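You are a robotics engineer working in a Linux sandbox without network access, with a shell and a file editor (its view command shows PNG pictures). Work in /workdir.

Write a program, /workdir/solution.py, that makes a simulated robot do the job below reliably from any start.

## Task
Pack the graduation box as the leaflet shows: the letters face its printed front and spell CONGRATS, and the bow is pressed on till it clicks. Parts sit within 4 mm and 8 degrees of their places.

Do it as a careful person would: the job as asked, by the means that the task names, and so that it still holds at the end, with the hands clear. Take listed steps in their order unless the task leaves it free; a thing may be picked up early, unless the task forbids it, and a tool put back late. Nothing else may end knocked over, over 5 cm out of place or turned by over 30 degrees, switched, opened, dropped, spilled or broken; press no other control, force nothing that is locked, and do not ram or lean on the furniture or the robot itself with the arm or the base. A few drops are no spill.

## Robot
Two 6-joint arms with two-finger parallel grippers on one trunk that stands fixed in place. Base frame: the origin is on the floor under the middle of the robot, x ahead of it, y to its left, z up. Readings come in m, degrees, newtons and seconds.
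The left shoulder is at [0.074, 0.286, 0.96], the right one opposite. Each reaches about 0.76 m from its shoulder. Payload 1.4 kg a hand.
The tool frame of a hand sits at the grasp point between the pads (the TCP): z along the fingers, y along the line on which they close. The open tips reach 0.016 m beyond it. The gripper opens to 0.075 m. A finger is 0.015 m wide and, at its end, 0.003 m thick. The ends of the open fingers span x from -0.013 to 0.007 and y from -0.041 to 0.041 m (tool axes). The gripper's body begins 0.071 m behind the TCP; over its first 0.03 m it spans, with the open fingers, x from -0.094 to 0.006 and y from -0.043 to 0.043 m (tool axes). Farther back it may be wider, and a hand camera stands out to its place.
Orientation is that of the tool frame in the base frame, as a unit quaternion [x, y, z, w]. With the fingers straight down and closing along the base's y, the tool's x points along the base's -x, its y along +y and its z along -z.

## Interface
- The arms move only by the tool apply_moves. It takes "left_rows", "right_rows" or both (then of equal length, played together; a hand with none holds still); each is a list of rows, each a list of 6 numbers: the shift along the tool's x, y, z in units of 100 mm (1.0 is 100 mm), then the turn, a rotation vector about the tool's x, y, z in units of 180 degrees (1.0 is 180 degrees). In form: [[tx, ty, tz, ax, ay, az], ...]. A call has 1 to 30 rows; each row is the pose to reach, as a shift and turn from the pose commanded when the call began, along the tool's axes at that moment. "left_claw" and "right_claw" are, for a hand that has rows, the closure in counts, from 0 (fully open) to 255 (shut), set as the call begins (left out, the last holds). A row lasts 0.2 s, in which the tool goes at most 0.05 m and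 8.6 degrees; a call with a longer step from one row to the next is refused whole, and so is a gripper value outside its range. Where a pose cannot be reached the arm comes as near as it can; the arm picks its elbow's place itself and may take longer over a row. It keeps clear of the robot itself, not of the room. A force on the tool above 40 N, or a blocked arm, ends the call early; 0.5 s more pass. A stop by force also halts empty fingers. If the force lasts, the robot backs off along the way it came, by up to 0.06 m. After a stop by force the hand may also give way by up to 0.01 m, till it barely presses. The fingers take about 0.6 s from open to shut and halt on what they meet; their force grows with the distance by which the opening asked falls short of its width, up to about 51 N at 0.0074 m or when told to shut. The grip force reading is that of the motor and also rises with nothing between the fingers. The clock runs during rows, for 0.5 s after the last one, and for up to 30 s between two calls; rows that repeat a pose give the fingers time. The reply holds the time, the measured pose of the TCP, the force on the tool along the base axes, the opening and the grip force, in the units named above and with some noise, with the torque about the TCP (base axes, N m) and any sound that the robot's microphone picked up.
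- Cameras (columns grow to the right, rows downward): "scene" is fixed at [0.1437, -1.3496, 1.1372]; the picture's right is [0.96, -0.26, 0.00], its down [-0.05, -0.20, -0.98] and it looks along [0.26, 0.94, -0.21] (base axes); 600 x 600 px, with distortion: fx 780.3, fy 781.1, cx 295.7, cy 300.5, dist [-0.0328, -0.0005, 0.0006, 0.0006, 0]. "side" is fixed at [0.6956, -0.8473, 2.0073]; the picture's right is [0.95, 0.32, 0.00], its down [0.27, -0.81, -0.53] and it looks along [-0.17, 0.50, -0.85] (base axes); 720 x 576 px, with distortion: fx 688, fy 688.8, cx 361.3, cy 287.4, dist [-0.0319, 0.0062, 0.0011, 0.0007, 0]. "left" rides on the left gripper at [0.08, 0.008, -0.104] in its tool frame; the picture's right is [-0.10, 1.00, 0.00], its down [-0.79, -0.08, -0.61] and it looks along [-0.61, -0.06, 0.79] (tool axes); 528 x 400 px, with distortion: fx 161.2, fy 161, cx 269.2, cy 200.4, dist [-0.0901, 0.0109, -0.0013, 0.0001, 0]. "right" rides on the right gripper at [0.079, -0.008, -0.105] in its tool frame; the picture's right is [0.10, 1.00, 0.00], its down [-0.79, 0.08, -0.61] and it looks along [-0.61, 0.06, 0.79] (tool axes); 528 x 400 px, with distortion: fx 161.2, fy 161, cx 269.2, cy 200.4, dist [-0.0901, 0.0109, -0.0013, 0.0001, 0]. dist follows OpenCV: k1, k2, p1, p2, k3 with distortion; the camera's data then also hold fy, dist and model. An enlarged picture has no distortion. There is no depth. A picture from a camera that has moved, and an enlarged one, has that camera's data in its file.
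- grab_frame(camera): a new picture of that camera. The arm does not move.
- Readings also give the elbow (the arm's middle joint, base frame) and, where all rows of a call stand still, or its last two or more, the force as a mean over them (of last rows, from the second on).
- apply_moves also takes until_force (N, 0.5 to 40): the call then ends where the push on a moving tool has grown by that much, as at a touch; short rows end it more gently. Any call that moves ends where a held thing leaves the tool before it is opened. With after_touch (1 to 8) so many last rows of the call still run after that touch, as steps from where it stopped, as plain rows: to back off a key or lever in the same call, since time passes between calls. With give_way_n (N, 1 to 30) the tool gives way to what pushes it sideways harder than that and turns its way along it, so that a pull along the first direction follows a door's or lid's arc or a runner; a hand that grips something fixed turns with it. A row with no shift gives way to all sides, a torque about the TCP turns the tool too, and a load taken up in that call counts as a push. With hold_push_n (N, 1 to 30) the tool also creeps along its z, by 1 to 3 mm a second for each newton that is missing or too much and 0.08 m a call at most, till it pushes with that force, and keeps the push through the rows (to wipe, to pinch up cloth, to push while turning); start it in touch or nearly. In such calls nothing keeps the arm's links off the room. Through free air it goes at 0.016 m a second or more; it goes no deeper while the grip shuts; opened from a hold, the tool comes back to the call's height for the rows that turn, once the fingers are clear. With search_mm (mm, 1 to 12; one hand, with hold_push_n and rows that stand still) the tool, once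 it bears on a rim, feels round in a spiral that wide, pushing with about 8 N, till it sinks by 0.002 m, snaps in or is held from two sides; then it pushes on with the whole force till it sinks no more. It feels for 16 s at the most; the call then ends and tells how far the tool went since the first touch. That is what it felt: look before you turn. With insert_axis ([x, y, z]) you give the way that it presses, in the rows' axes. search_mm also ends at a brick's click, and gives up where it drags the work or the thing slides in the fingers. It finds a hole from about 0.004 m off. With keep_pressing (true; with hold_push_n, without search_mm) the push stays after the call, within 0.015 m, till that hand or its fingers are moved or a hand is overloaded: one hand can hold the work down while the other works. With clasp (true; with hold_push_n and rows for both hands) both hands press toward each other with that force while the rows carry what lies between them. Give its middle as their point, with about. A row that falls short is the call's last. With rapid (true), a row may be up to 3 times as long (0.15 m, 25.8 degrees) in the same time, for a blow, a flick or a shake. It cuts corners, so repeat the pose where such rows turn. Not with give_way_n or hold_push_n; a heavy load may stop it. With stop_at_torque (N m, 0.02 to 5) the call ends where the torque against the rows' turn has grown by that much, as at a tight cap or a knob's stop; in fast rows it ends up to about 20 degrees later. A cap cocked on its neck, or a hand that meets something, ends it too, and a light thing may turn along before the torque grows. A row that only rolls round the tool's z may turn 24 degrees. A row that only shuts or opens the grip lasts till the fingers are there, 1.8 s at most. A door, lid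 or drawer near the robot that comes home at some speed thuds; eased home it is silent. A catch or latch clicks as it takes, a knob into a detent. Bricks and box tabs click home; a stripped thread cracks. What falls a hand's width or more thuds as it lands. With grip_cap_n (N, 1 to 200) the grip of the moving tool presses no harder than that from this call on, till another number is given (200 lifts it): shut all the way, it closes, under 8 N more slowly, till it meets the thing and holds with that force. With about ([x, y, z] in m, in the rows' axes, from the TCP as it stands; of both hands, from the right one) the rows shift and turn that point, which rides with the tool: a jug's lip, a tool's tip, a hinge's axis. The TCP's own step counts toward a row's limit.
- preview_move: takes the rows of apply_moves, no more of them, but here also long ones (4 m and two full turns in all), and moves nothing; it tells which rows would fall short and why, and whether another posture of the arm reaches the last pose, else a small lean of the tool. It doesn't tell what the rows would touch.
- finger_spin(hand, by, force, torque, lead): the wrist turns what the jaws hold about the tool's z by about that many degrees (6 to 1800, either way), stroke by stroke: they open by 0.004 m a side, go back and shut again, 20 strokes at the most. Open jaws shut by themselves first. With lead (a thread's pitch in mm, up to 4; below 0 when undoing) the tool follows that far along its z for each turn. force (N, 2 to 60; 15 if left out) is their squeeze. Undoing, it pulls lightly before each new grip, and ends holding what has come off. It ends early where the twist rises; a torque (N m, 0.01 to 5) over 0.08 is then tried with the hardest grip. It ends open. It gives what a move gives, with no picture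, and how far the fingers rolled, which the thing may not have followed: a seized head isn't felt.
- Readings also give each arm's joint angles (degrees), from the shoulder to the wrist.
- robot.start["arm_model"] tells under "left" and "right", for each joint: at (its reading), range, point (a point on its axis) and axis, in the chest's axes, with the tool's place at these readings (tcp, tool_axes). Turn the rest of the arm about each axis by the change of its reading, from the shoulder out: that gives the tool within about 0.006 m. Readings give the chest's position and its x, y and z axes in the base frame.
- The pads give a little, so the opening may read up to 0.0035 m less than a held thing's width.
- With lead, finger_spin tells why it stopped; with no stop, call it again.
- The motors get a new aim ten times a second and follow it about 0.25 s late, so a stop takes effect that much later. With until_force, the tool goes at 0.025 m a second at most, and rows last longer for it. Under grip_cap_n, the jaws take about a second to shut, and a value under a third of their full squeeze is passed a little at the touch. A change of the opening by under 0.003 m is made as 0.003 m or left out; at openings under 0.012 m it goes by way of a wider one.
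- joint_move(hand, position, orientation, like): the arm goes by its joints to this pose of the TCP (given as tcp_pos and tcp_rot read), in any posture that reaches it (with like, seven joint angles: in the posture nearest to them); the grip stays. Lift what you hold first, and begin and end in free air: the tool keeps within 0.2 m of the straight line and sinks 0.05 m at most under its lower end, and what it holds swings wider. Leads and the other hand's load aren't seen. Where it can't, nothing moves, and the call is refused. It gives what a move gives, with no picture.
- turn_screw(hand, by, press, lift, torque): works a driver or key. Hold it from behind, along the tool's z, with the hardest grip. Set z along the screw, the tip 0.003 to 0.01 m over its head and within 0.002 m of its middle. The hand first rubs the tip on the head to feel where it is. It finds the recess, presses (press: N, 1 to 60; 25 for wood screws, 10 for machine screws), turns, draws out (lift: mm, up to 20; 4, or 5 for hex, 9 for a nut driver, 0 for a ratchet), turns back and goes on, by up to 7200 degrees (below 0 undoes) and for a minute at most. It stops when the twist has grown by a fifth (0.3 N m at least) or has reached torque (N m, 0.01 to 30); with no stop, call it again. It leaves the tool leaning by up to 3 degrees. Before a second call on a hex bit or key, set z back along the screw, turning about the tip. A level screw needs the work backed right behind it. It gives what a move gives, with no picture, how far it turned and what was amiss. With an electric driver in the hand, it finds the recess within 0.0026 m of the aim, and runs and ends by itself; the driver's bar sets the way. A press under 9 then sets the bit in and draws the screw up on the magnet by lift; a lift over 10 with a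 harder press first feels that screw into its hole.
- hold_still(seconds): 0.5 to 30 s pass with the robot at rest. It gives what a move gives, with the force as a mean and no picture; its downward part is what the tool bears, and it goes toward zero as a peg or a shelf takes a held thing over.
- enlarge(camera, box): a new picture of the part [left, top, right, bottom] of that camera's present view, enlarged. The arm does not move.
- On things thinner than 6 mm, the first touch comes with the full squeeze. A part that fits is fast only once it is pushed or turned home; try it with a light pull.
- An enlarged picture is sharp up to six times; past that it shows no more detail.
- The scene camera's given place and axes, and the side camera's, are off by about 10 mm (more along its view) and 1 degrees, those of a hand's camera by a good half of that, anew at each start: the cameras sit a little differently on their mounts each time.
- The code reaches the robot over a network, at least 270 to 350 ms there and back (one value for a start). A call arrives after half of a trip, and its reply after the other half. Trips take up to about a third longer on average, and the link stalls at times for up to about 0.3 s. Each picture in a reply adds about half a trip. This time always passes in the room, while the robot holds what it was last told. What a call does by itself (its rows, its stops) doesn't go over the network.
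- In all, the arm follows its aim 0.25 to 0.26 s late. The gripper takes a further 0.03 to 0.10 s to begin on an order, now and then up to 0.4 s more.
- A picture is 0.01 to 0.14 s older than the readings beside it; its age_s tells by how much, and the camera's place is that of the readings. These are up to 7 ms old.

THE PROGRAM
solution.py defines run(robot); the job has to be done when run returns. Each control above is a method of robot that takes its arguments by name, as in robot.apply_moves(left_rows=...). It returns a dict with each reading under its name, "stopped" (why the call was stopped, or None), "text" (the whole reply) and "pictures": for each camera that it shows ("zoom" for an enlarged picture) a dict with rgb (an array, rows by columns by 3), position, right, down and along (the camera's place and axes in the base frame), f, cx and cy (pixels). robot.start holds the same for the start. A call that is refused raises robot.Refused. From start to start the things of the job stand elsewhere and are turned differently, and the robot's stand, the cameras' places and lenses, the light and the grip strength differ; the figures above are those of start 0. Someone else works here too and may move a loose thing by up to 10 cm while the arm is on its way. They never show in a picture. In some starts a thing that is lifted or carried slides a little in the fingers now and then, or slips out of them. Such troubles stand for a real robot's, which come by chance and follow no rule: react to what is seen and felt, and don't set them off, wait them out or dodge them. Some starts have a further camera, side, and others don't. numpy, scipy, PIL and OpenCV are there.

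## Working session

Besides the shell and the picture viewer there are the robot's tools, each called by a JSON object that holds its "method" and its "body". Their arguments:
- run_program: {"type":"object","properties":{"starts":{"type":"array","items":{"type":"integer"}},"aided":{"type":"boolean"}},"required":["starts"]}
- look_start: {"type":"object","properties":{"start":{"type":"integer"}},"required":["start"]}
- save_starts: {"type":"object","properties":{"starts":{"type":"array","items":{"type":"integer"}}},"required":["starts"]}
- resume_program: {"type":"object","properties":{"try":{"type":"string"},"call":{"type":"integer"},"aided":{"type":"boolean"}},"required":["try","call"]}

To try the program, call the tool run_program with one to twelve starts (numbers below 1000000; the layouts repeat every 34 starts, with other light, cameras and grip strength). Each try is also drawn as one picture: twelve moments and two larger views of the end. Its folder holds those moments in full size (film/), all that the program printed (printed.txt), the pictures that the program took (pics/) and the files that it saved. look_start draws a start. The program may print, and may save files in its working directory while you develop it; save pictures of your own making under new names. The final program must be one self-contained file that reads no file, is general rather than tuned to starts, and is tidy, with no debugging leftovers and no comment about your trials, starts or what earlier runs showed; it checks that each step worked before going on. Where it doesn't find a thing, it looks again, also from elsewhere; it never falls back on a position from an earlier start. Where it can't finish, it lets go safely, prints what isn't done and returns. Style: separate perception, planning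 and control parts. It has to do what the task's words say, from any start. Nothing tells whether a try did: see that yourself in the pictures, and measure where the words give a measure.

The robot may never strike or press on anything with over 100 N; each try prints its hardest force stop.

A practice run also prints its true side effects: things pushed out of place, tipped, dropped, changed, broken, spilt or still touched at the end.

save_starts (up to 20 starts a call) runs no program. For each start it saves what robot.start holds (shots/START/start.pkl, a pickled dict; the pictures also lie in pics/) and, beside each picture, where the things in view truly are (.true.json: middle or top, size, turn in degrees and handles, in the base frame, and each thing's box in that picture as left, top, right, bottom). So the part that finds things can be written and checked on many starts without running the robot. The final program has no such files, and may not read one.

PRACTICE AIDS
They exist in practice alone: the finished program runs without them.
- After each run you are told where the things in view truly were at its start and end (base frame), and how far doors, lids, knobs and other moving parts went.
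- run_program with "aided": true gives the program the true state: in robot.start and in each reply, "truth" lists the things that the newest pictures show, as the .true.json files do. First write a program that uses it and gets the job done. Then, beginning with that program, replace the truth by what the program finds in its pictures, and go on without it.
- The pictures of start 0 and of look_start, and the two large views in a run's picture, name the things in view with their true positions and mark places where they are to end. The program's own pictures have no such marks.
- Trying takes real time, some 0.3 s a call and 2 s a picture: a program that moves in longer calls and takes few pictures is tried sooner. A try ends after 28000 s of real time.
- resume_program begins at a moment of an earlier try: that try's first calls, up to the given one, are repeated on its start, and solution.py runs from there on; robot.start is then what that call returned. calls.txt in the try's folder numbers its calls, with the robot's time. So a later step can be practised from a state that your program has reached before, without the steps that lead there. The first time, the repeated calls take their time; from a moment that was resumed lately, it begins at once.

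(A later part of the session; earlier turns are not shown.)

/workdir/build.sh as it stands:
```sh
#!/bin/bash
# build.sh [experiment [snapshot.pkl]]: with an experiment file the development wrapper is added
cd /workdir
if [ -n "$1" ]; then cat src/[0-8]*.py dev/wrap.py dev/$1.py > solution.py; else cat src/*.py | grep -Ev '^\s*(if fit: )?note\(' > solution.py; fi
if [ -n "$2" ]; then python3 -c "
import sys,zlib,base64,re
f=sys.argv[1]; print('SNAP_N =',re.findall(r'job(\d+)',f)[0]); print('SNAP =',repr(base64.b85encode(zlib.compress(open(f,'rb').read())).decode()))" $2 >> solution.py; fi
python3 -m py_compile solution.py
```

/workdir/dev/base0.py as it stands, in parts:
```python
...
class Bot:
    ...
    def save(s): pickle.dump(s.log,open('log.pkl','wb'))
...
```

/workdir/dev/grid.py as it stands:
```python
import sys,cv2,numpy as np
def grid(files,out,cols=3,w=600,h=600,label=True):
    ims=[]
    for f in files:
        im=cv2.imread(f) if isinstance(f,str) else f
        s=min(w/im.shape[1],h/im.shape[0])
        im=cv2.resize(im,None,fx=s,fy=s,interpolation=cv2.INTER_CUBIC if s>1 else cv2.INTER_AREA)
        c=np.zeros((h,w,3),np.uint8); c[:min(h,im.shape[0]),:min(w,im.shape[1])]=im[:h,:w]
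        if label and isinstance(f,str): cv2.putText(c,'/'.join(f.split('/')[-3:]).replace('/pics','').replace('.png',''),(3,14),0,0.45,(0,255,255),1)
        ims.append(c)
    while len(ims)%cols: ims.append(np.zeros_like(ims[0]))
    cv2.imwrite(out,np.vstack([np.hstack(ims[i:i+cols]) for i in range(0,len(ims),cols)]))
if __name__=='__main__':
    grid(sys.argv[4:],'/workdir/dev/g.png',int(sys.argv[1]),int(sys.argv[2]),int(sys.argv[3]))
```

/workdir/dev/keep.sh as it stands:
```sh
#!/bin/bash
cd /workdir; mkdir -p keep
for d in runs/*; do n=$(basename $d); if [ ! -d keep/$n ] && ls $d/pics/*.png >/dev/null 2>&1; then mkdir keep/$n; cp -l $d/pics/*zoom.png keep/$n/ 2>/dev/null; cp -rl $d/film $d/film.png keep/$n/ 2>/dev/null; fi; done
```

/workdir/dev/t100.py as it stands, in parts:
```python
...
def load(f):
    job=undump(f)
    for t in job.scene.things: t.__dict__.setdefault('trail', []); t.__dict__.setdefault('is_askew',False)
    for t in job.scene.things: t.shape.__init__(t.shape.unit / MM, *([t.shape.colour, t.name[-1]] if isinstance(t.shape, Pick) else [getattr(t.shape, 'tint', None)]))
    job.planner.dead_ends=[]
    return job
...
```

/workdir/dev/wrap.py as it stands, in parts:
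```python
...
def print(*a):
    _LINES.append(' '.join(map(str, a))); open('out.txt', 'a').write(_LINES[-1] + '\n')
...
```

```bash
cd /workdir; python3 - <<'E'
import json,glob,os,numpy as np
for n in range(20):
    d='shots/%d'%n
    for cam in ('side','scene'):
        f=glob.glob(d+'/**/*%s*.true.json'%cam,recursive=True)
        if not f: continue
        T=json.load(open(f[0])); T=T if isinstance(T,list) else T.get('things',T)
        C=json.load(open(f[0].replace('.true','')))
        p=[t for t in T if 'letter' in t['name'] and 'box' in t]
        if not p: continue
        y=np.radians(p[0]['yaw']); back=np.array([-np.sin(y),np.cos(y),0])
        r=np.array(C['position'])-p[0]['centre']
        B=np.array([t['box'] for t in p])
        if back@r/np.linalg.norm(r)>.25: print(n,cam,'%.2f'%(back@r/np.linalg.norm(r)),'%.2f'%np.linalg.norm(r),B[:,:2].min(0),B[:,2:].max(0))
E
```

```text
4 scene 0.40 0.88 [132 289] [222 379]
6 side 0.28 1.38 [334 121] [378 174]
11 side 0.46 1.37 [314 148] [370 196]
12 scene 0.32 0.62 [233 363] [321 454]
18 side 0.27 1.34 [251  69] [318 141]
```

```bash
cd /workdir; cat > solution.py <<'E'
from PIL import Image
def run(robot):
    r = robot.enlarge(camera="scene", box=[122, 279, 232, 389])
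    Image.fromarray(r["pictures"]["zoom"]["rgb"]).save("back.png")
    raise RuntimeError("only a look")
E
```

```text
(no output)
```

{"method": "run_program", "body": {"starts": [4], "aided": true}}

```text
start 4: the program crashed; ended at 0 s after 1 calls; force stops 0; side effects: none; picture: runs/083_start4/film.png
truly, at the start (base frame, m): graduation gift box middle [0.499, -0.105, 0.747], turned -97.0 degrees; card insert middle [0.615, -0.511, 0.752], turned 60.0 degrees; chocolate bite cake middle [0.381, -0.01, 0.754], turned 136.0 degrees; lemon bite cake middle [0.604, 0.076, 0.754], turned -151.0 degrees; red velvet bite cake middle [0.63, -0.075, 0.754], turned 56.0 degrees; lemon bite cake middle [0.468, 0.123, 0.754], turned -46.0 degrees; lemon bite cake middle [0.425, 0.206, 0.754], turned -71.0 degrees; red velvet bite cake middle [0.379, 0.083, 0.754], turned -178.0 degrees; lemon bite cake middle [0.415, 0.281, 0.754], turned 154.0 degrees; chocolate bite cake middle [0.478, 0.383, 0.754], turned -43.0 degrees; red letter pick middle [0.313, -0.36, 0.766], turned -101.0 degrees; orange letter pick middle [0.354, -0.419, 0.766], turned -101.0 degrees; yellow letter pick middle [0.332, -0.263, 0.766], turned -101.0 degrees; green letter pick middle [0.373, -0.322, 0.766], turned -101.0 degrees; teal letter pick middle [0.303, -0.409, 0.766], turned -101.0 degrees; blue letter pick middle [0.382, -0.273, 0.766], turned -101.0 degrees
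truly, at the end (base frame, m): graduation gift box middle [0.499, -0.105, 0.747], turned -97.0 degrees; card insert middle [0.615, -0.511, 0.752], turned 60.0 degrees; chocolate bite cake middle [0.381, -0.01, 0.754], turned 136.0 degrees; lemon bite cake middle [0.604, 0.076, 0.754], turned -151.0 degrees; red velvet bite cake middle [0.63, -0.075, 0.754], turned 56.0 degrees; lemon bite cake middle [0.468, 0.123, 0.754], turned -46.0 degrees; lemon bite cake middle [0.425, 0.206, 0.754], turned -71.0 degrees; red velvet bite cake middle [0.379, 0.083, 0.754], turned -178.0 degrees; lemon bite cake middle [0.415, 0.281, 0.754], turned 154.0 degrees; chocolate bite cake middle [0.478, 0.383, 0.754], turned -43.0 degrees; red letter pick middle [0.313, -0.36, 0.766], turned -101.0 degrees; orange letter pick middle [0.354, -0.419, 0.766], turned -101.0 degrees; yellow letter pick middle [0.332, -0.263, 0.766], turned -101.0 degrees; green letter pick middle [0.373, -0.322, 0.766], turned -101.0 degrees; teal letter pick middle [0.303, -0.409, 0.766], turned -101.0 degrees; blue letter pick middle [0.382, -0.273, 0.766], turned -101.0 degrees
Traceback (most recent call last):
  File "solution.py", line 5, in run
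    raise RuntimeError("only a look")
RuntimeError: only a look
```

```bash
cd /workdir; ./build.sh; cmp solution.py keep/final_081.py && echo restored; ls runs | tail -1
```

```text
restored
083_start4
```

View /workdir/runs/083_start4/back.png

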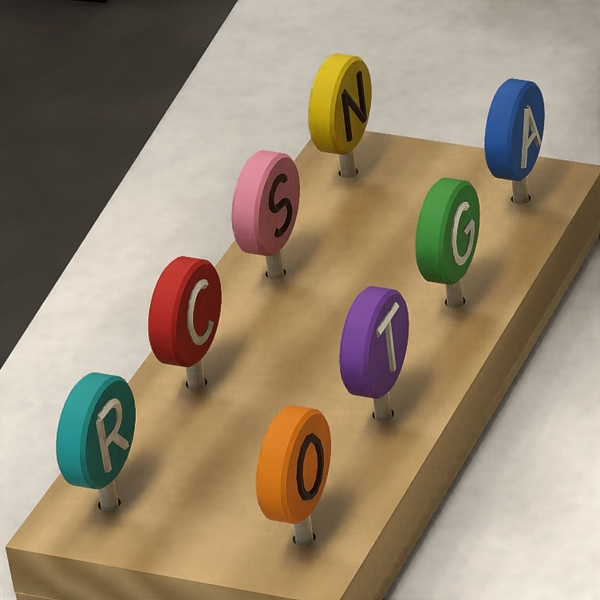

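{"method": "run_program", "body": {"starts": [78,79,83,84,88,89,92,93]}}

```text
start 78: the program ran to its end; ended at 1608 s after 921 calls; force stops 0; side effects: none; picture: runs/084_start78/film.png
truly, at the start (base frame, m): graduation gift box middle [0.601, -0.027, 0.757], turned -112.0 degrees; card insert middle [0.724, -0.34, 0.762], turned 163.0 degrees; chocolate bite cake middle [0.389, 0.073, 0.765], turned -1.0 degrees; lemon bite cake middle [0.419, 0.403, 0.765], turned -52.0 degrees; red velvet bite cake middle [0.431, 0.489, 0.765], turned 13.0 degrees; lemon bite cake middle [0.424, 0.317, 0.765], turned 2.0 degrees; lemon bite cake middle [0.635, 0.217, 0.765], turned 158.0 degrees; red velvet bite cake middle [0.506, 0.387, 0.765], turned -16.0 degrees; lemon bite cake middle [0.521, 0.246, 0.765], turned -47.0 degrees; chocolate bite cake middle [0.419, 0.165, 0.765], turned -49.0 degrees; red letter pick middle [0.423, -0.329, 0.777], turned -99.0 degrees; orange letter pick middle [0.468, -0.388, 0.777], turned -99.0 degrees; yellow letter pick middle [0.44, -0.227, 0.777], turned -99.0 degrees; green letter pick middle [0.483, -0.286, 0.777], turned -99.0 degrees; teal letter pick middle [0.415, -0.38, 0.777], turned -99.0 degrees; blue letter pick middle [0.491, -0.235, 0.777], turned -99.0 degrees
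truly, at the end (base frame, m): graduation gift box middle [0.467, -0.027, 0.757], turned -77.0 degrees; card insert middle [0.466, -0.026, 0.766], turned -77.0 degrees; chocolate bite cake middle [0.478, 0.071, 0.769], turned -9.0 degrees; lemon bite cake middle [0.493, 0.012, 0.769], turned -69.0 degrees; red velvet bite cake middle [0.425, -0.004, 0.769], turned -55.0 degrees; lemon bite cake middle [0.412, 0.056, 0.769], turned -54.0 degrees; lemon bite cake middle [0.441, -0.063, 0.769], turned 68.0 degrees; red velvet bite cake middle [0.506, -0.047, 0.769], turned -68.0 degrees; lemon bite cake middle [0.522, -0.109, 0.769], turned -68.0 degrees; chocolate bite cake middle [0.454, -0.125, 0.769], turned -54.0 degrees; red letter pick middle [0.478, 0.071, 0.795], turned -77.0 degrees; orange letter pick middle [0.493, 0.012, 0.795], turned -77.0 degrees; yellow letter pick middle [0.505, -0.047, 0.795], turned -77.0 degrees; green letter pick middle [0.522, -0.108, 0.796], turned -77.0 degrees; teal letter pick middle [0.414, 0.056, 0.795], turned -77.0 degrees; blue letter pick middle [0.425, -0.004, 0.795], turned -77.0 degrees
The box is packed.

start 79: the program ran to its end; ended at 1547 s after 890 calls; force stops 0; side effects: none; picture: runs/084_start79/film.png
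truly, at the start (base frame, m): graduation gift box middle [0.597, -0.038, 0.752], turned -79.0 degrees; card insert middle [0.698, -0.374, 0.757], turned 3.0 degrees; chocolate bite cake middle [0.422, 0.196, 0.76], turned 11.0 degrees; lemon bite cake middle [0.393, 0.433, 0.76], turned 26.0 degrees; red velvet bite cake middle [0.361, 0.122, 0.76], turned -37.0 degrees; lemon bite cake middle [0.463, 0.007, 0.76], turned -176.0 degrees; lemon bite cake middle [0.387, 0.361, 0.76], turned 176.0 degrees; red velvet bite cake middle [0.495, 0.549, 0.76], turned -92.0 degrees; lemon bite cake middle [0.399, -0.075, 0.76], turned -148.0 degrees; chocolate bite cake middle [0.353, 0.533, 0.76], turned -29.0 degrees; red letter pick middle [0.359, -0.323, 0.771], turned -76.0 degrees; orange letter pick middle [0.419, -0.358, 0.771], turned -76.0 degrees; yellow letter pick middle [0.335, -0.229, 0.771], turned -76.0 degrees; green letter pick middle [0.396, -0.264, 0.771], turned -76.0 degrees; teal letter pick middle [0.371, -0.37, 0.771], turned -76.0 degrees; blue letter pick middle [0.384, -0.217, 0.771], turned -76.0 degrees
truly, at the end (base frame, m): graduation gift box middle [0.442, -0.036, 0.752], turned -56.0 degrees; card insert middle [0.441, -0.036, 0.761], turned 124.0 degrees; chocolate bite cake middle [0.464, -0.126, 0.763], turned -47.0 degrees; lemon bite cake middle [0.431, -0.077, 0.763], turned -47.0 degrees; red velvet bite cake middle [0.399, -0.031, 0.763], turned -33.0 degrees; lemon bite cake middle [0.516, -0.091, 0.763], turned 160.0 degrees; lemon bite cake middle [0.366, 0.019, 0.763], turned 102.0 degrees; red velvet bite cake middle [0.484, -0.043, 0.763], turned -137.0 degrees; lemon bite cake middle [0.451, 0.005, 0.763], turned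 -169.0 degrees; chocolate bite cake middle [0.42, 0.054, 0.763], turned -92.0 degrees; red letter pick middle [0.42, 0.054, 0.789], turned -55.0 degrees; orange letter pick middle [0.45, 0.007, 0.789], turned -56.0 degrees; yellow letter pick middle [0.484, -0.043, 0.789], turned -55.0 degrees; green letter pick middle [0.515, -0.092, 0.789], turned -56.0 degrees; teal letter pick middle [0.365, 0.019, 0.789], turned -56.0 degrees; blue letter pick middle [0.399, -0.032, 0.789], turned -56.0 degrees
The box is packed.

start 83: the program ran to its end; ended at 1601 s after 924 calls; force stops 0; side effects: none; picture: runs/084_start83/film.png
truly, at the start (base frame, m): graduation gift box middle [0.586, 0.038, 0.746], turned -88.0 degrees; card insert middle [0.778, -0.282, 0.751], turned -6.0 degrees; chocolate bite cake middle [0.388, 0.257, 0.753], turned -68.0 degrees; lemon bite cake middle [0.447, 0.129, 0.753], turned -11.0 degrees; red velvet bite cake middle [0.365, 0.447, 0.753], turned -167.0 degrees; lemon bite cake middle [0.469, 0.244, 0.753], turned -55.0 degrees; lemon bite cake middle [0.397, 0.351, 0.753], turned -156.0 degrees; red velvet bite cake middle [0.471, 0.402, 0.753], turned 146.0 degrees; lemon bite cake middle [0.718, 0.11, 0.753], turned 128.0 degrees; chocolate bite cake middle [0.422, 0.035, 0.753], turned -172.0 degrees; red letter pick middle [0.475, -0.329, 0.765], turned -103.0 degrees; orange letter pick middle [0.514, -0.388, 0.765], turned -103.0 degrees; yellow letter pick middle [0.497, -0.233, 0.765], turned -103.0 degrees; green letter pick middle [0.536, -0.293, 0.765], turned -103.0 degrees; teal letter pick middle [0.464, -0.377, 0.765], turned -103.0 degrees; blue letter pick middle [0.547, -0.245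, 0.765], turned -103.0 degrees
truly, at the end (base frame, m): graduation gift box middle [0.473, -0.047, 0.746], turned -87.0 degrees; card insert middle [0.473, -0.047, 0.754], turned 93.0 degrees; chocolate bite cake middle [0.446, -0.136, 0.757], turned -108.0 degrees; lemon bite cake middle [0.504, -0.016, 0.757], turned 26.0 degrees; red velvet bite cake middle [0.506, -0.075, 0.757], turned 116.0 degrees; lemon bite cake middle [0.435, 0.038, 0.757], turned -110.0 degrees; lemon bite cake middle [0.511, -0.133, 0.757], turned 160.0 degrees; red velvet bite cake middle [0.439, -0.02, 0.757], turned 69.0 degrees; lemon bite cake middle [0.443, -0.079, 0.757], turned 166.0 degrees; chocolate bite cake middle [0.5, 0.042, 0.757], turned 162.0 degrees; red letter pick middle [0.5, 0.042, 0.782], turned -86.0 degrees; orange letter pick middle [0.504, -0.016, 0.782], turned -87.0 degrees; yellow letter pick middle [0.508, -0.074, 0.783], turned -87.0 degrees; green letter pick middle [0.511, -0.132, 0.783], turned -87.0 degrees; teal letter pick middle [0.436, 0.039, 0.782], turned -87.0 degrees; blue letter pick middle [0.441, -0.019, 0.782], turned -86.0 degrees
The box is packed.

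start 84: the program ran to its end; ended at 1528 s after 896 calls; force stops 0; side effects: none; picture: runs/084_start84/film.png
truly, at the start (base frame, m): graduation gift box middle [0.583, 0.023, 0.749], turned -82.0 degrees; card insert middle [0.646, -0.3, 0.754], turned 57.0 degrees; chocolate bite cake middle [0.336, 0.098, 0.756], turned 31.0 degrees; lemon bite cake middle [0.325, 0.535, 0.756], turned 176.0 degrees; red velvet bite cake middle [0.415, 0.178, 0.756], turned -74.0 degrees; lemon bite cake middle [0.426, 0.362, 0.756], turned 47.0 degrees; lemon bite cake middle [0.433, 0.255, 0.756], turned 42.0 degrees; red velvet bite cake middle [0.336, 0.418, 0.756], turned -47.0 degrees; lemon bite cake middle [0.434, 0.091, 0.756], turned 10.0 degrees; chocolate bite cake middle [0.353, 0.287, 0.756], turned 38.0 degrees; red letter pick middle [0.407, -0.314, 0.768], turned -76.0 degrees; orange letter pick middle [0.47, -0.35, 0.768], turned -76.0 degrees; yellow letter pick middle [0.382, -0.216, 0.768], turned -76.0 degrees; green letter pick middle [0.445, -0.252, 0.768], turned -76.0 degrees; teal letter pick middle [0.42, -0.363, 0.768], turned -76.0 degrees; blue letter pick middle [0.433, -0.203, 0.768], turned -76.0 degrees
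truly, at the end (base frame, m): graduation gift box middle [0.432, -0.008, 0.749], turned -83.0 degrees; card insert middle [0.432, -0.008, 0.758], turned 97.0 degrees; chocolate bite cake middle [0.411, -0.102, 0.76], turned 28.0 degrees; lemon bite cake middle [0.39, 0.079, 0.76], turned 72.0 degrees; red velvet bite cake middle [0.395, 0.019, 0.76], turned -107.0 degrees; lemon bite cake middle [0.477, -0.094, 0.76], turned -31.0 degrees; lemon bite cake middle [0.402, -0.041, 0.76], turned 44.0 degrees; red velvet bite cake middle [0.469, -0.033, 0.76], turned -107.0 degrees; lemon bite cake middle [0.462, 0.026, 0.76], turned 27.0 degrees; chocolate bite cake middle [0.453, 0.086, 0.76], turned -14.0 degrees; red letter pick middle [0.454, 0.085, 0.786], turned -83.0 degrees; orange letter pick middle [0.463, 0.027, 0.786], turned -84.0 degrees; yellow letter pick middle [0.468, -0.033, 0.786], turned -84.0 degrees; green letter pick middle [0.477, -0.093, 0.786], turned -83.0 degrees; teal letter pick middle [0.391, 0.078, 0.786], turned -84.0 degrees; blue letter pick middle [0.394, 0.019, 0.786], turned -84.0 degrees
The box is packed.

start 88: the program ran to its end; ended at 1630 s after 904 calls; force stops 0; side effects: none; picture: runs/084_start88/film.png
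truly, at the start (base frame, m): graduation gift box middle [0.427, -0.047, 0.753], turned -87.0 degrees; card insert middle [0.561, -0.383, 0.758], turned -73.0 degrees; chocolate bite cake middle [0.269, 0.018, 0.76], turned -87.0 degrees; lemon bite cake middle [0.345, 0.285, 0.76], turned 58.0 degrees; red velvet bite cake middle [0.263, -0.213, 0.76], turned 52.0 degrees; lemon bite cake middle [0.429, 0.15, 0.76], turned -14.0 degrees; lemon bite cake middle [0.254, 0.431, 0.76], turned -52.0 degrees; red velvet bite cake middle [0.32, 0.13, 0.76], turned -62.0 degrees; lemon bite cake middle [0.239, 0.094, 0.76], turned 132.0 degrees; chocolate bite cake middle [0.221, 0.277, 0.76], turned 124.0 degrees; red letter pick middle [0.35, -0.367, 0.772], turned -94.0 degrees; orange letter pick middle [0.399, -0.422, 0.772], turned -94.0 degrees; yellow letter pick middle [0.357, -0.266, 0.772], turned -94.0 degrees; green letter pick middle [0.406, -0.32, 0.772], turned -94.0 degrees; teal letter pick middle [0.346, -0.418, 0.772], turned -94.0 degrees; blue letter pick middle [0.409, -0.27, 0.772], turned -94.0 degrees
truly, at the end (base frame, m): graduation gift box middle [0.427, -0.047, 0.753], turned -87.0 degrees; card insert middle [0.427, -0.047, 0.761], turned -87.0 degrees; chocolate bite cake middle [0.455, 0.046, 0.764], turned -67.0 degrees; lemon bite cake middle [0.388, 0.04, 0.764], turned 28.0 degrees; red velvet bite cake middle [0.461, -0.076, 0.764], turned 26.0 degrees; lemon bite cake middle [0.465, -0.136, 0.764], turned -20.0 degrees; lemon bite cake middle [0.396, -0.079, 0.764], turned -49.0 degrees; red velvet bite cake middle [0.391, -0.018, 0.764], turned -64.0 degrees; lemon bite cake middle [0.459, -0.015, 0.764], turned -156.0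 degrees; chocolate bite cake middle [0.399, -0.139, 0.764], turned 26.0 degrees; red letter pick middle [0.456, 0.046, 0.791], turned -86.0 degrees; orange letter pick middle [0.46, -0.014, 0.791], turned -87.0 degrees; yellow letter pick middle [0.462, -0.078, 0.791], turned -87.0 degrees; green letter pick middle [0.465, -0.137, 0.791], turned -87.0 degrees; teal letter pick middle [0.389, 0.04, 0.791], turned -87.0 degrees; blue letter pick middle [0.391, -0.017, 0.791], turned -87.0 degrees
The box is packed.

start 89: the program ran to its end; ended at 1397 s after 787 calls; force stops 0; side effects: none; picture: runs/084_start89/film.png
truly, at the start (base frame, m): graduation gift box middle [0.485, -0.07, 0.746], turned -72.0 degrees; card insert middle [0.624, -0.424, 0.751], turned 12.0 degrees; chocolate bite cake middle [0.367, 0.214, 0.754], turned 7.0 degrees; lemon bite cake middle [0.369, 0.133, 0.754], turned -159.0 degrees; red velvet bite cake middle [0.285, 0.356, 0.754], turned -84.0 degrees; lemon bite cake middle [0.318, 0.007, 0.754], turned 97.0 degrees; lemon bite cake middle [0.29, 0.271, 0.754], turned 4.0 degrees; red velvet bite cake middle [0.523, 0.492, 0.754], turned -31.0 degrees; lemon bite cake middle [0.282, 0.088, 0.754], turned 89.0 degrees; chocolate bite cake middle [0.269, 0.171, 0.754], turned -89.0 degrees; red letter pick middle [0.36, -0.392, 0.765], turned -83.0 degrees; orange letter pick middle [0.42, -0.437, 0.765], turned -83.0 degrees; yellow letter pick middle [0.349, -0.291, 0.765], turned -83.0 degrees; green letter pick middle [0.407, -0.335, 0.765], turned -83.0 degrees; teal letter pick middle [0.368, -0.443, 0.765], turned -83.0 degrees; blue letter pick middle [0.402, -0.285, 0.765], turned -83.0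 degrees
truly, at the end (base frame, m): graduation gift box middle [0.485, -0.07, 0.746], turned -72.0 degrees; card insert middle [0.485, -0.07, 0.755], turned 108.0 degrees; chocolate bite cake middle [0.488, 0.027, 0.757], turned -4.0 degrees; lemon bite cake middle [0.545, -0.147, 0.757], turned 177.0 degrees; red velvet bite cake middle [0.443, -0.05, 0.757], turned 177.0 degrees; lemon bite cake middle [0.507, -0.029, 0.757], turned 116.0 degrees; lemon bite cake middle [0.423, 0.007, 0.757], turned -1.0 degrees; red velvet bite cake middle [0.527, -0.088, 0.757], turned -63.0 degrees; lemon bite cake middle [0.462, -0.11, 0.757], turned 41.0 degrees; chocolate bite cake middle [0.481, -0.169, 0.757], turned -139.0 degrees; red letter pick middle [0.488, 0.027, 0.784], turned -72.0 degrees; orange letter pick middle [0.506, -0.029, 0.784], turned -72.0 degrees; yellow letter pick middle [0.526, -0.089, 0.784], turned -72.0 degrees; green letter pick middle [0.545, -0.147, 0.784], turned -72.0 degrees; teal letter pick middle [0.423, 0.007, 0.784], turned -71.0 degrees; blue letter pick middle [0.442, -0.05, 0.784], turned -72.0 degrees
The box is packed.

start 92: the program ran to its end; ended at 2151 s after 1273 calls; force stops 0; side effects: none; picture: runs/084_start92/film.png
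truly, at the start (base frame, m): graduation gift box middle [0.654, 0.072, 0.756], turned -88.0 degrees; card insert middle [0.716, -0.241, 0.761], turned 86.0 degrees; chocolate bite cake middle [0.688, 0.631, 0.763], turned 38.0 degrees; lemon bite cake middle [0.454, 0.578, 0.763], turned -160.0 degrees; red velvet bite cake middle [0.503, 0.049, 0.763], turned 100.0 degrees; lemon bite cake middle [0.473, 0.303, 0.763], turned -34.0 degrees; lemon bite cake middle [0.467, 0.417, 0.763], turned -114.0 degrees; red velvet bite cake middle [0.554, 0.385, 0.763], turned -76.0 degrees; lemon bite cake middle [0.512, 0.208, 0.763], turned 16.0 degrees; chocolate bite cake middle [0.511, 0.499, 0.763], turned 69.0 degrees; red letter pick middle [0.485, -0.218, 0.775], turned -89.0 degrees; orange letter pick middle [0.537, -0.266, 0.775], turned -89.0 degrees; yellow letter pick middle [0.483, -0.12, 0.775], turned -89.0 degrees; green letter pick middle [0.535, -0.168, 0.775], turned -89.0 degrees; teal letter pick middle [0.486, -0.267, 0.775], turned -89.0 degrees; blue letter pick middle [0.534, -0.119, 0.775], turned -89.0 degrees
truly, at the end (base frame, m): graduation gift box middle [0.518, 0.075, 0.756], turned -87.0 degrees; card insert middle [0.518, 0.074, 0.765], turned 93.0 degrees; chocolate bite cake middle [0.492, -0.016, 0.767], turned -27.0 degrees; lemon bite cake middle [0.548, 0.106, 0.767], turned 160.0 degrees; red velvet bite cake middle [0.551, 0.046, 0.767], turned 70.0 degrees; lemon bite cake middle [0.555, -0.012, 0.767], turned -65.0 degrees; lemon bite cake middle [0.482, 0.16, 0.767], turned -155.0 degrees; red velvet bite cake middle [0.484, 0.103, 0.767], turned -155.0 degrees; lemon bite cake middle [0.488, 0.045, 0.767], turned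 -5.0 degrees; chocolate bite cake middle [0.546, 0.165, 0.767], turned 25.0 degrees; red letter pick middle [0.498, -0.077, 0.749], turned 135.0 degrees; orange letter pick middle [0.538, -0.266, 0.775], turned -89.0 degrees; yellow letter pick middle [0.483, -0.12, 0.775], turned -89.0 degrees; green letter pick middle [0.535, -0.168, 0.775], turned -89.0 degrees; teal letter pick middle [0.488, -0.269, 0.775], turned -89.0 degrees; blue letter pick middle [0.534, -0.119, 0.775], turned -89.0 degrees
Stopped, because the chocolate cake was not found again.
Not done: the letters, the lid, the bow.

start 93: the program ran to its end; ended at 1690 s after 946 calls; force stops 0; side effects: none; picture: runs/084_start93/film.png
truly, at the start (base frame, m): graduation gift box middle [0.625, -0.08, 0.743], turned 70.0 degrees; card insert middle [0.65, -0.431, 0.748], turned 47.0 degrees; chocolate bite cake middle [0.495, 0.507, 0.751], turned -114.0 degrees; lemon bite cake middle [0.379, 0.493, 0.751], turned -144.0 degrees; red velvet bite cake middle [0.375, -0.111, 0.751], turned -55.0 degrees; lemon bite cake middle [0.436, 0.059, 0.751], turned -180.0 degrees; lemon bite cake middle [0.397, 0.337, 0.751], turned 5.0 degrees; red velvet bite cake middle [0.452, 0.435, 0.751], turned -7.0 degrees; lemon bite cake middle [0.492, 0.268, 0.751], turned -134.0 degrees; chocolate bite cake middle [0.401, 0.157, 0.751], turned 64.0 degrees; red letter pick middle [0.316, -0.33, 0.763], turned -97.0 degrees; orange letter pick middle [0.361, -0.387, 0.763], turned -97.0 degrees; yellow letter pick middle [0.329, -0.231, 0.763], turned -97.0 degrees; green letter pick middle [0.374, -0.287, 0.763], turned -97.0 degrees; teal letter pick middle [0.309, -0.38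, 0.763], turned -97.0 degrees; blue letter pick middle [0.38, -0.237, 0.763], turned -97.0 degrees
truly, at the end (base frame, m): graduation gift box middle [0.447, -0.019, 0.743], turned 106.0 degrees; card insert middle [0.447, -0.019, 0.752], turned 105.0 degrees; chocolate bite cake middle [0.438, -0.115, 0.755], turned 173.0 degrees; lemon bite cake middle [0.504, -0.098, 0.755], turned 160.0 degrees; red velvet bite cake middle [0.486, -0.041, 0.755], turned -49.0 degrees; lemon bite cake middle [0.422, -0.056, 0.755], turned -173.0 degrees; lemon bite cake middle [0.47, 0.017, 0.755], turned -11.0 degrees; red velvet bite cake middle [0.407, 0.0, 0.755], turned -52.0 degrees; lemon bite cake middle [0.392, 0.058, 0.755], turned -142.0 degrees; chocolate bite cake middle [0.454, 0.077, 0.755], turned 37.0 degrees; red letter pick middle [0.438, -0.116, 0.781], turned -74.0 degrees; orange letter pick middle [0.422, -0.057, 0.781], turned -75.0 degrees; yellow letter pick middle [0.406, 0.001, 0.781], turned -74.0 degrees; green letter pick middle [0.392, 0.058, 0.781], turned -74.0 degrees; teal letter pick middle [0.504, -0.098, 0.781], turned -74.0 degrees; blue letter pick middle [0.486, -0.04, 0.781], turned -74.0 degrees
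The box is packed.
```

```bash
cd /workdir/dev; ./keep.sh; cat pp.py; ls ../runs/084_start92/pics | wc -l; ls ../keep/084_start92 | wc -l; tail -5 ../runs/084_start92/calls.txt | cut -c1-200; ls ../runs/084_start92/film
```

```text
# pp.py run start t0 t1 step : the program's pictures between two robot times
import sys,glob,os,cv2,numpy as np
from grid import grid
n,st,t0,t1,step=map(int,sys.argv[1:6]); d='/workdir/runs/%03d_start%d'%(n,st)
calls=[l.split() for l in open(d+'/calls.txt')]; en=[(int(c[0]),float(c[1])) for c in calls if c[3]=='enlarge']
F=sorted(glob.glob(d.replace('/runs/','/keep/')+'/*_zoom.png'),key=lambda f:int(os.path.basename(f).split('_')[0]))[-len(en):]
ims=[]
for (c,t),f in [x for x in zip(en,F) if t0<=x[0][1]<=t1][::step]:
    im=cv2.imread(f); cv2.putText(im,'%d %ds'%(c,t),(3,24),0,0.9,(0,255,255),2); ims.append(im)
print(len(en),len(F),len(ims)); grid(ims[:48],'/workdir/dev/g.png',8,238,180)
944
470
1269 2130.7 s apply_moves
1270 2131.0 s enlarge
1271 2144.4 s apply_moves
1272 2145.5 s joint_move
1273 2150.9 s apply_moves
00_0s.png
01_53s.png
02_106s.png
03_187s.png
04_297s.png
05_469s.png
06_756s.png
07_934s.png
08_1162s.png
09_1429s.png
10_1759s.png
11_2151s.png
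```

```bash
cd /workdir; cat src/65_hand.py
```

```text
class Hand:
    """Takes things and puts them down with one arm, guided by its camera."""

    NO_TOUCH, FIRM_TOUCH = 0.22, 0.55

    def __init__(self, arm, eye, planner):
        self.arm, self.eye, self.planner, self.scene = arm, eye, planner, planner.scene
        self.load = self.hold = self.usual_hold = self.least_gap = self.source = None

    def moved(self, stopped=None):
        thing = self.load
        if thing:
            self.scene.move(thing, self.arm.pose @ self.hold)
            if self.arm.gap < self.least_gap:
                self.lose_load()
        if stopped:
            raise Stopped(stopped)

    def lose_load(self):
        thing, self.load, self.arm.weight = self.load, None, 0.0
        thing.pose, thing.level = upright(*origin(thing.pose)[:2], self.scene.table, heading(thing.pose)), self.scene.table
        raise Lost(thing)

    def recover(self):
        """Gets clear after a stop and makes sure of the load."""
        self.rise(0.015)
        if self.load:
            self.check_hold()

    def glide(self, poses, stride=0.03, **options):
        if self.load:
            self.load.trail += list(origin(poses @ self.hold))
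        try:
            self.moved(self.arm.glide(poses, stride, **options))
        except Stopped:
            self.planner.dead_ends.append(poses[-1])
            raise

    def straight(self, pose, stride=0.008, **options):
        self.glide(blend(self.arm.pose, pose), stride, **options)

    def rise(self, height=HOVER):
        self.straight(shift(z=height) @ self.arm.pose, 0.01)

    def go_above(self, pose, **options):
        """Goes up and across to a place over the pose."""
        up, across = route(self.scene, self.arm.model, self.arm.pose, pose, self.arm.gap, self.load)
        if up[-1, 2, 3] > up[0, 2, 3] + 5 * MM:
            self.glide(up, 0.02)
        self.arm.anchor()
        self.glide(across, **options)

    def park(self):
        self.go_above(radial_pose(self.arm.model, *PARKING))

    def look_at(self, *things, margin=0.015):
        corners = np.concatenate([carry(thing.pose, thing.shape.corners) for thing in things])
        return self.eye.look_at(corners + margin * unit_length(corners - corners.mean(0)))

    def locate(self, thing, reach, view=None, **limits):
        view = view or self.look_at(thing, margin=0.01 + reach)
        fit = self.scene.measure(thing, [view], reach, **limits)
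        note("locate", thing, [view], fit)
        if fit.points < thing.shape.least_points:
            return
        is_grazing = view.pose[2, 3] < thing.middle[2] + 0.08
        if fit.trust < thing.shape.least_support * (0.55 if is_grazing else 1) or apart(fit.pose, thing.pose) > 2 * reach:
            if thing.false_alarms < 2:
                raise Unseen(thing)
        elif fit.support > thing.shape.usable_support and (thing.is_askew or fit.pose[2, 3] > thing.level - 7 * MM):
            self.scene.accept(thing, fit)
            if thing.base is self.scene.rack and fit.support > 0.85:
                thing.shape.refine_tint(view, fit.pose, self.scene.blockers(thing))

    def sees(self, thing):
        """Whether the thing shows plainly where it is thought to be."""
        fit = self.scene.measure(thing, [self.look_at(thing)], 5 * MM)
        note("sees", thing, [VIEWS[-1]], fit)
        return fit.points > thing.shape.least_points and fit.trust > thing.shape.least_support + 0.1

    def look_over(self, spot, distance):
        self.go_above(overview_pose(self.arm.model, spot, distance), **self.arm.jaws(FULL_GAP))

    def look_round(self, spot):
        """Views of the spot's surroundings from two sides."""
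        views, across = [], turn(Z, self.arm.model.azimuth(spot))[:3, 1]
        for side in (1, -1):
            self.look_over(spot + 0.08 * side * across, 0.3)
            views.append(self.eye.look_at(spot + circle(0.13, 0.02)))
        return views

    def guesses(self, thing, spot):
        if thing.shape.patch:
            return self.scene.small_guesses(thing, self.look_round(spot))
        self.look_over(spot, 0.32)
        return self.scene.guesses(thing, self.eye.look_at(spot + circle(0.12 + thing.shape.radius, 0)))

    def search(self, thing):
        """Looks for a lost thing from one spot after another."""
        for spot in search_spots(thing):
            for pose in self.guesses(thing, np.r_[spot, self.scene.table]):
                if self.scene.confirm(thing, pose, self.look_at(replace(thing, pose=pose), margin=0.025)):
                    return
        raise Trouble(f"the {thing.name} was not found again")

    def track(self, thing, target, reach):
        """Looks at the thing. Returns the hand's target, moved as the thing turned out to have moved."""
        before = thing.pose
        self.locate(thing, reach)
        is_round = thing.shape.symmetry > 2 and not thing.is_askew
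        return (shift(*origin(thing.pose) - origin(before)) if is_round else thing.pose @ inverse(before)) @ target

    def reach_for(self, thing, target, gap):
        """Comes down to a target at the thing, looking at the thing on the way. Returns the target as last seen."""
        self.go_above(shift(z=HOVER) @ target, **self.arm.jaws(gap))
        target, misses = self.track(thing, target, 14 * MM), [np.inf]
        while len(misses) == 1 or misses[-1] < 0.75 * misses[-2]:
            self.straight(shift(z=HOVER) @ target, 0.015)
            target = self.track(thing, target, 8 * MM)
            self.straight(shift(z=0.4 * HOVER) @ target)
            self.straight(target)
            note("down", thing, target, self.arm)
            self.arm.rest()
            target = self.track(thing, target, 6 * MM)
            misses.append(length(carry(self.arm.pose, PAD) - carry(target, PAD)))
            if misses[-1] < 6.5 * MM:
                return target
            self.arm.aim_off()
        self.planner.dead_ends.append(target)
        raise Stopped(f"the hand did not get to the {thing.name}")

    def pinch(self, thing):
        """Shuts the fingers on a delicate thing, a little further each time, till they just press on it."""
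        grip = thing.shape.grip
        for squash in grip.squash + np.arange(0, 7, 0.6):
            self.arm.grip(grip.force, grip.width * thing.shape.unit - squash * MM)
            if self.arm.squeeze() > self.FIRM_TOUCH:
                return
            self.arm.open_to(opening(thing))
        self.rise()
        raise Lost(thing)

    def take(self, thing, grasp):
        arm = self.arm
        target = self.reach_for(thing, thing.pose @ grasp, opening(thing))
        if thing.shape.grip.squash:
            self.pinch(thing)
        else:
            arm.grip(thing.shape.grip.force)
        note("gripped", thing, target, arm)
        centring = shift(y=-carry(inverse(arm.pose) @ target, PAD)[1])
        self.load, self.hold = thing, centring @ inverse(arm.pose) @ thing.pose
        self.usual_hold, self.source, thing.trail = self.hold, (arm.pose, thing.level, thing.base), []
        self.least_gap = max(0.3 * arm.gap, min(0.2 * thing.shape.grip.width, 2) * MM)
        self.moved()
        thing.base, arm.weight = None, thing.shape.grip.weight

    def check_hold(self, is_in_air=True):
        thing = self.load
        view = self.look_at(thing, margin=0.02)
        thing.pose = view.hand @ self.usual_hold
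        fit, has_slid = self.scene.measure_held(thing, view)
        note("hold", thing, [view], fit)
        if is_in_air and thing.shape.grip.squash and fit.support < 0.6 and self.arm.squeeze() < self.NO_TOUCH:
            self.lose_load()
        if fit.support > 0.8 * thing.shape.least_support:
            self.hold, thing.trail = inverse(view.hand) @ fit.pose, []
            if has_slid:
                self.usual_hold = self.hold
        self.moved()
        return view

    def misses(self, goal):
        """How far the load's foot is from where it should be; for a snug one, all round its rim."""
        rim = self.load.shape.footprint * self.load.shape.snug
        return carry(self.load.pose, rim) - carry(goal, rim)

    def locate_seat(self, seat, reach, view=None):
        """Looks at the seat's base. A cake is too small to show how far away it is, so the box tells that."""
        if isinstance(seat.base.shape, Cake):
            if not view:
                self.locate(seat.base.bottom, reach)
            self.locate(seat.base, 5 * MM, view, rise=0.3 * MM)
        elif seat.base.shape and not view:
            self.locate(seat.base, reach)

    def line_up(self, seat, bias):
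        """Brings the load just above its seat. Returns its attitude there, or None if the arm cannot give it one."""
        thing, attitude, planned_for, over = self.load, None, None, shift(*bias, seat.depth + 6 * MM)
        for attempt, allowance in enumerate([0, 1, 1, 1.2, 1.4, 1.8]):
            if attempt < 2 or self.usual_hold is not planned_for:
                planned_for = self.usual_hold
                attitude, cost = self.planner.attitude(self.arm.side, thing, self.hold, seat.pose)
                if not np.isfinite(cost):
                    return None
            target = over @ seat.pose @ attitude @ inverse(self.hold)
            if attempt == 0:
                self.go_above(shift(z=0.02) @ target)
            else:
                if attempt > 1:
                    self.arm.aim_off()
                    self.straight(shift(z=0.02) @ target)
                self.straight(target)
                note("hover", thing, target, self.arm)
                self.arm.rest()
            self.check_hold()
            self.locate_seat(seat, 6 * MM if attempt else 14 * MM)
            miss = self.misses(over @ seat.pose @ attitude)
            note("miss", thing, miss, None)
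            if length(miss[:, :2]).max() < allowance * (thing.shape.tolerance if seat.base.shape else 10 * MM):
                return attitude
        return None

    def lower(self, seat, attitude, height, bias=(0, 0)):
        """Lowers the load to that height over its seat. Returns how far its foot is off, if it did not get there."""
        end = shift(*bias, height) @ seat.pose @ attitude
        for pose in self.load.shape.entry(end, seat.depth, self.arm.model.base) * bool(seat.base.shape) + [end]:
            self.straight(pose @ inverse(self.hold), free=False)
        note("seated", self.load, shift(z=height) @ seat.pose @ attitude @ inverse(self.hold), self.arm)
        self.arm.rest()
        self.locate_seat(seat, 6 * MM, self.check_hold(is_in_air=False))
        goal = shift(z=height) @ seat.pose @ attitude
        miss = self.misses(goal)
        note("miss", self.load, miss, None)
        if seat.base.shape:
            is_in = miss[:, 2].max() < 0.5 * (seat.depth - height) and length(miss[0, :2]) < 3.5 * self.load.shape.tolerance
        else:
            is_in = miss[:, 2].min() < 0.5 * seat.depth and length(miss[0, :2]) < 15 * MM
        return None if is_in and lean(inverse(goal) @ self.load.pose) < 12 * DEG else miss[0, :2]

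    def put(self, seat):
        """Sets the load into its seat. Returns whether it went in."""
        thing, bias = self.load, np.zeros(2)
        for _ in range(4):
            attitude = self.line_up(seat, bias)
            if attitude is None:
                break
            miss = self.lower(seat, attitude, 0.55 * seat.depth, bias) if isinstance(seat.base.shape, Cake) else None
            miss = self.lower(seat, attitude, 0) if miss is None else miss
            if miss is None:
                self.release(carry(seat.base.pose, seat.point)[2], seat.base if seat.base.shape else None)
                if thing.base and not seat.holds(thing):
                    self.locate(thing.base, 8 * MM)
                    self.locate(thing, 7 * MM)
                return True
            bias = -0.6 * thing.shape.tolerance * unit_length(miss)
            self.rise(0.02)
        return False

    def put_back(self):
        """Returns the load to where it was taken."""
        pose, level, base = self.source
        self.go_above(shift(z=HOVER) @ pose)
        self.straight(shift(z=0.4 * HOVER) @ pose)
        self.straight(pose, free=False)
        self.release(level, base)

    def release(self, level, base=None):
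        thing = self.load
        if self.arm.weight:
            self.arm.bear(0)
        self.arm.open_to(letting_go(thing))
        self.load, thing.level, thing.base, thing.is_askew = None, level, base, has_fallen(thing.pose)
        if not thing.is_askew:
            self.scene.move(thing, upright(*origin(thing.pose)[:2], level, heading(thing.pose)))
        self.rise()
        self.locate(thing, 7 * MM)

    def press(self, thing, target):
        """Presses on the thing with shut fingers, harder and harder till it clicks."""
        self.reach_for(thing, target, 0)
        for force in PRESSING_FORCES:
            self.moved(self.arm.bear(-force, 3))
            if self.arm.clicked:
                break
        self.moved(self.arm.bear(0, 3))
        self.rise()
        if not self.arm.clicked:
            self.locate(thing, 7 * MM)

    def drag(self, thing, grasp, step):
        base = thing.base
        self.take(thing, grasp)
        with contextlib.suppress(Stopped):
            self.glide(slide(thing.pose, thing.pose @ step, 12) @ inverse(self.hold), 0.01, free=False)
        self.arm.rest()
        self.release(thing.level, base)

    def rake(self, thing, seat, way):
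        """Lowers the lid in the hand over the thing and draws it along, just above the table."""
        if self.line_up(seat, (0, 0)) is not None:
            low = shift(z=-9 * MM) @ self.arm.pose
            for distance in (0, RAKE_PLAY + RAKE_STROKE, RAKE_STROKE):
                self.straight(shift(*distance * way) @ low, 0.005, free=False)
            self.scene.move(thing, shift(*RAKE_STROKE * way) @ thing.pose)

    def tow(self, thing, path, end):
        self.glide(self.reach_for(thing, path[0], 0) @ inverse(path[0]) @ path, 0.008, free=False)
        thing.pose = end
        self.straight(shift(*0.01 * unit_length(origin(path[0]) - origin(path[-1]))) @ self.arm.pose)
        self.rise()
        self.search(thing)
```

```bash
cd /workdir/dev; python3 pp.py 84 92 1040 1500 2
```

```text
468 468 78
```

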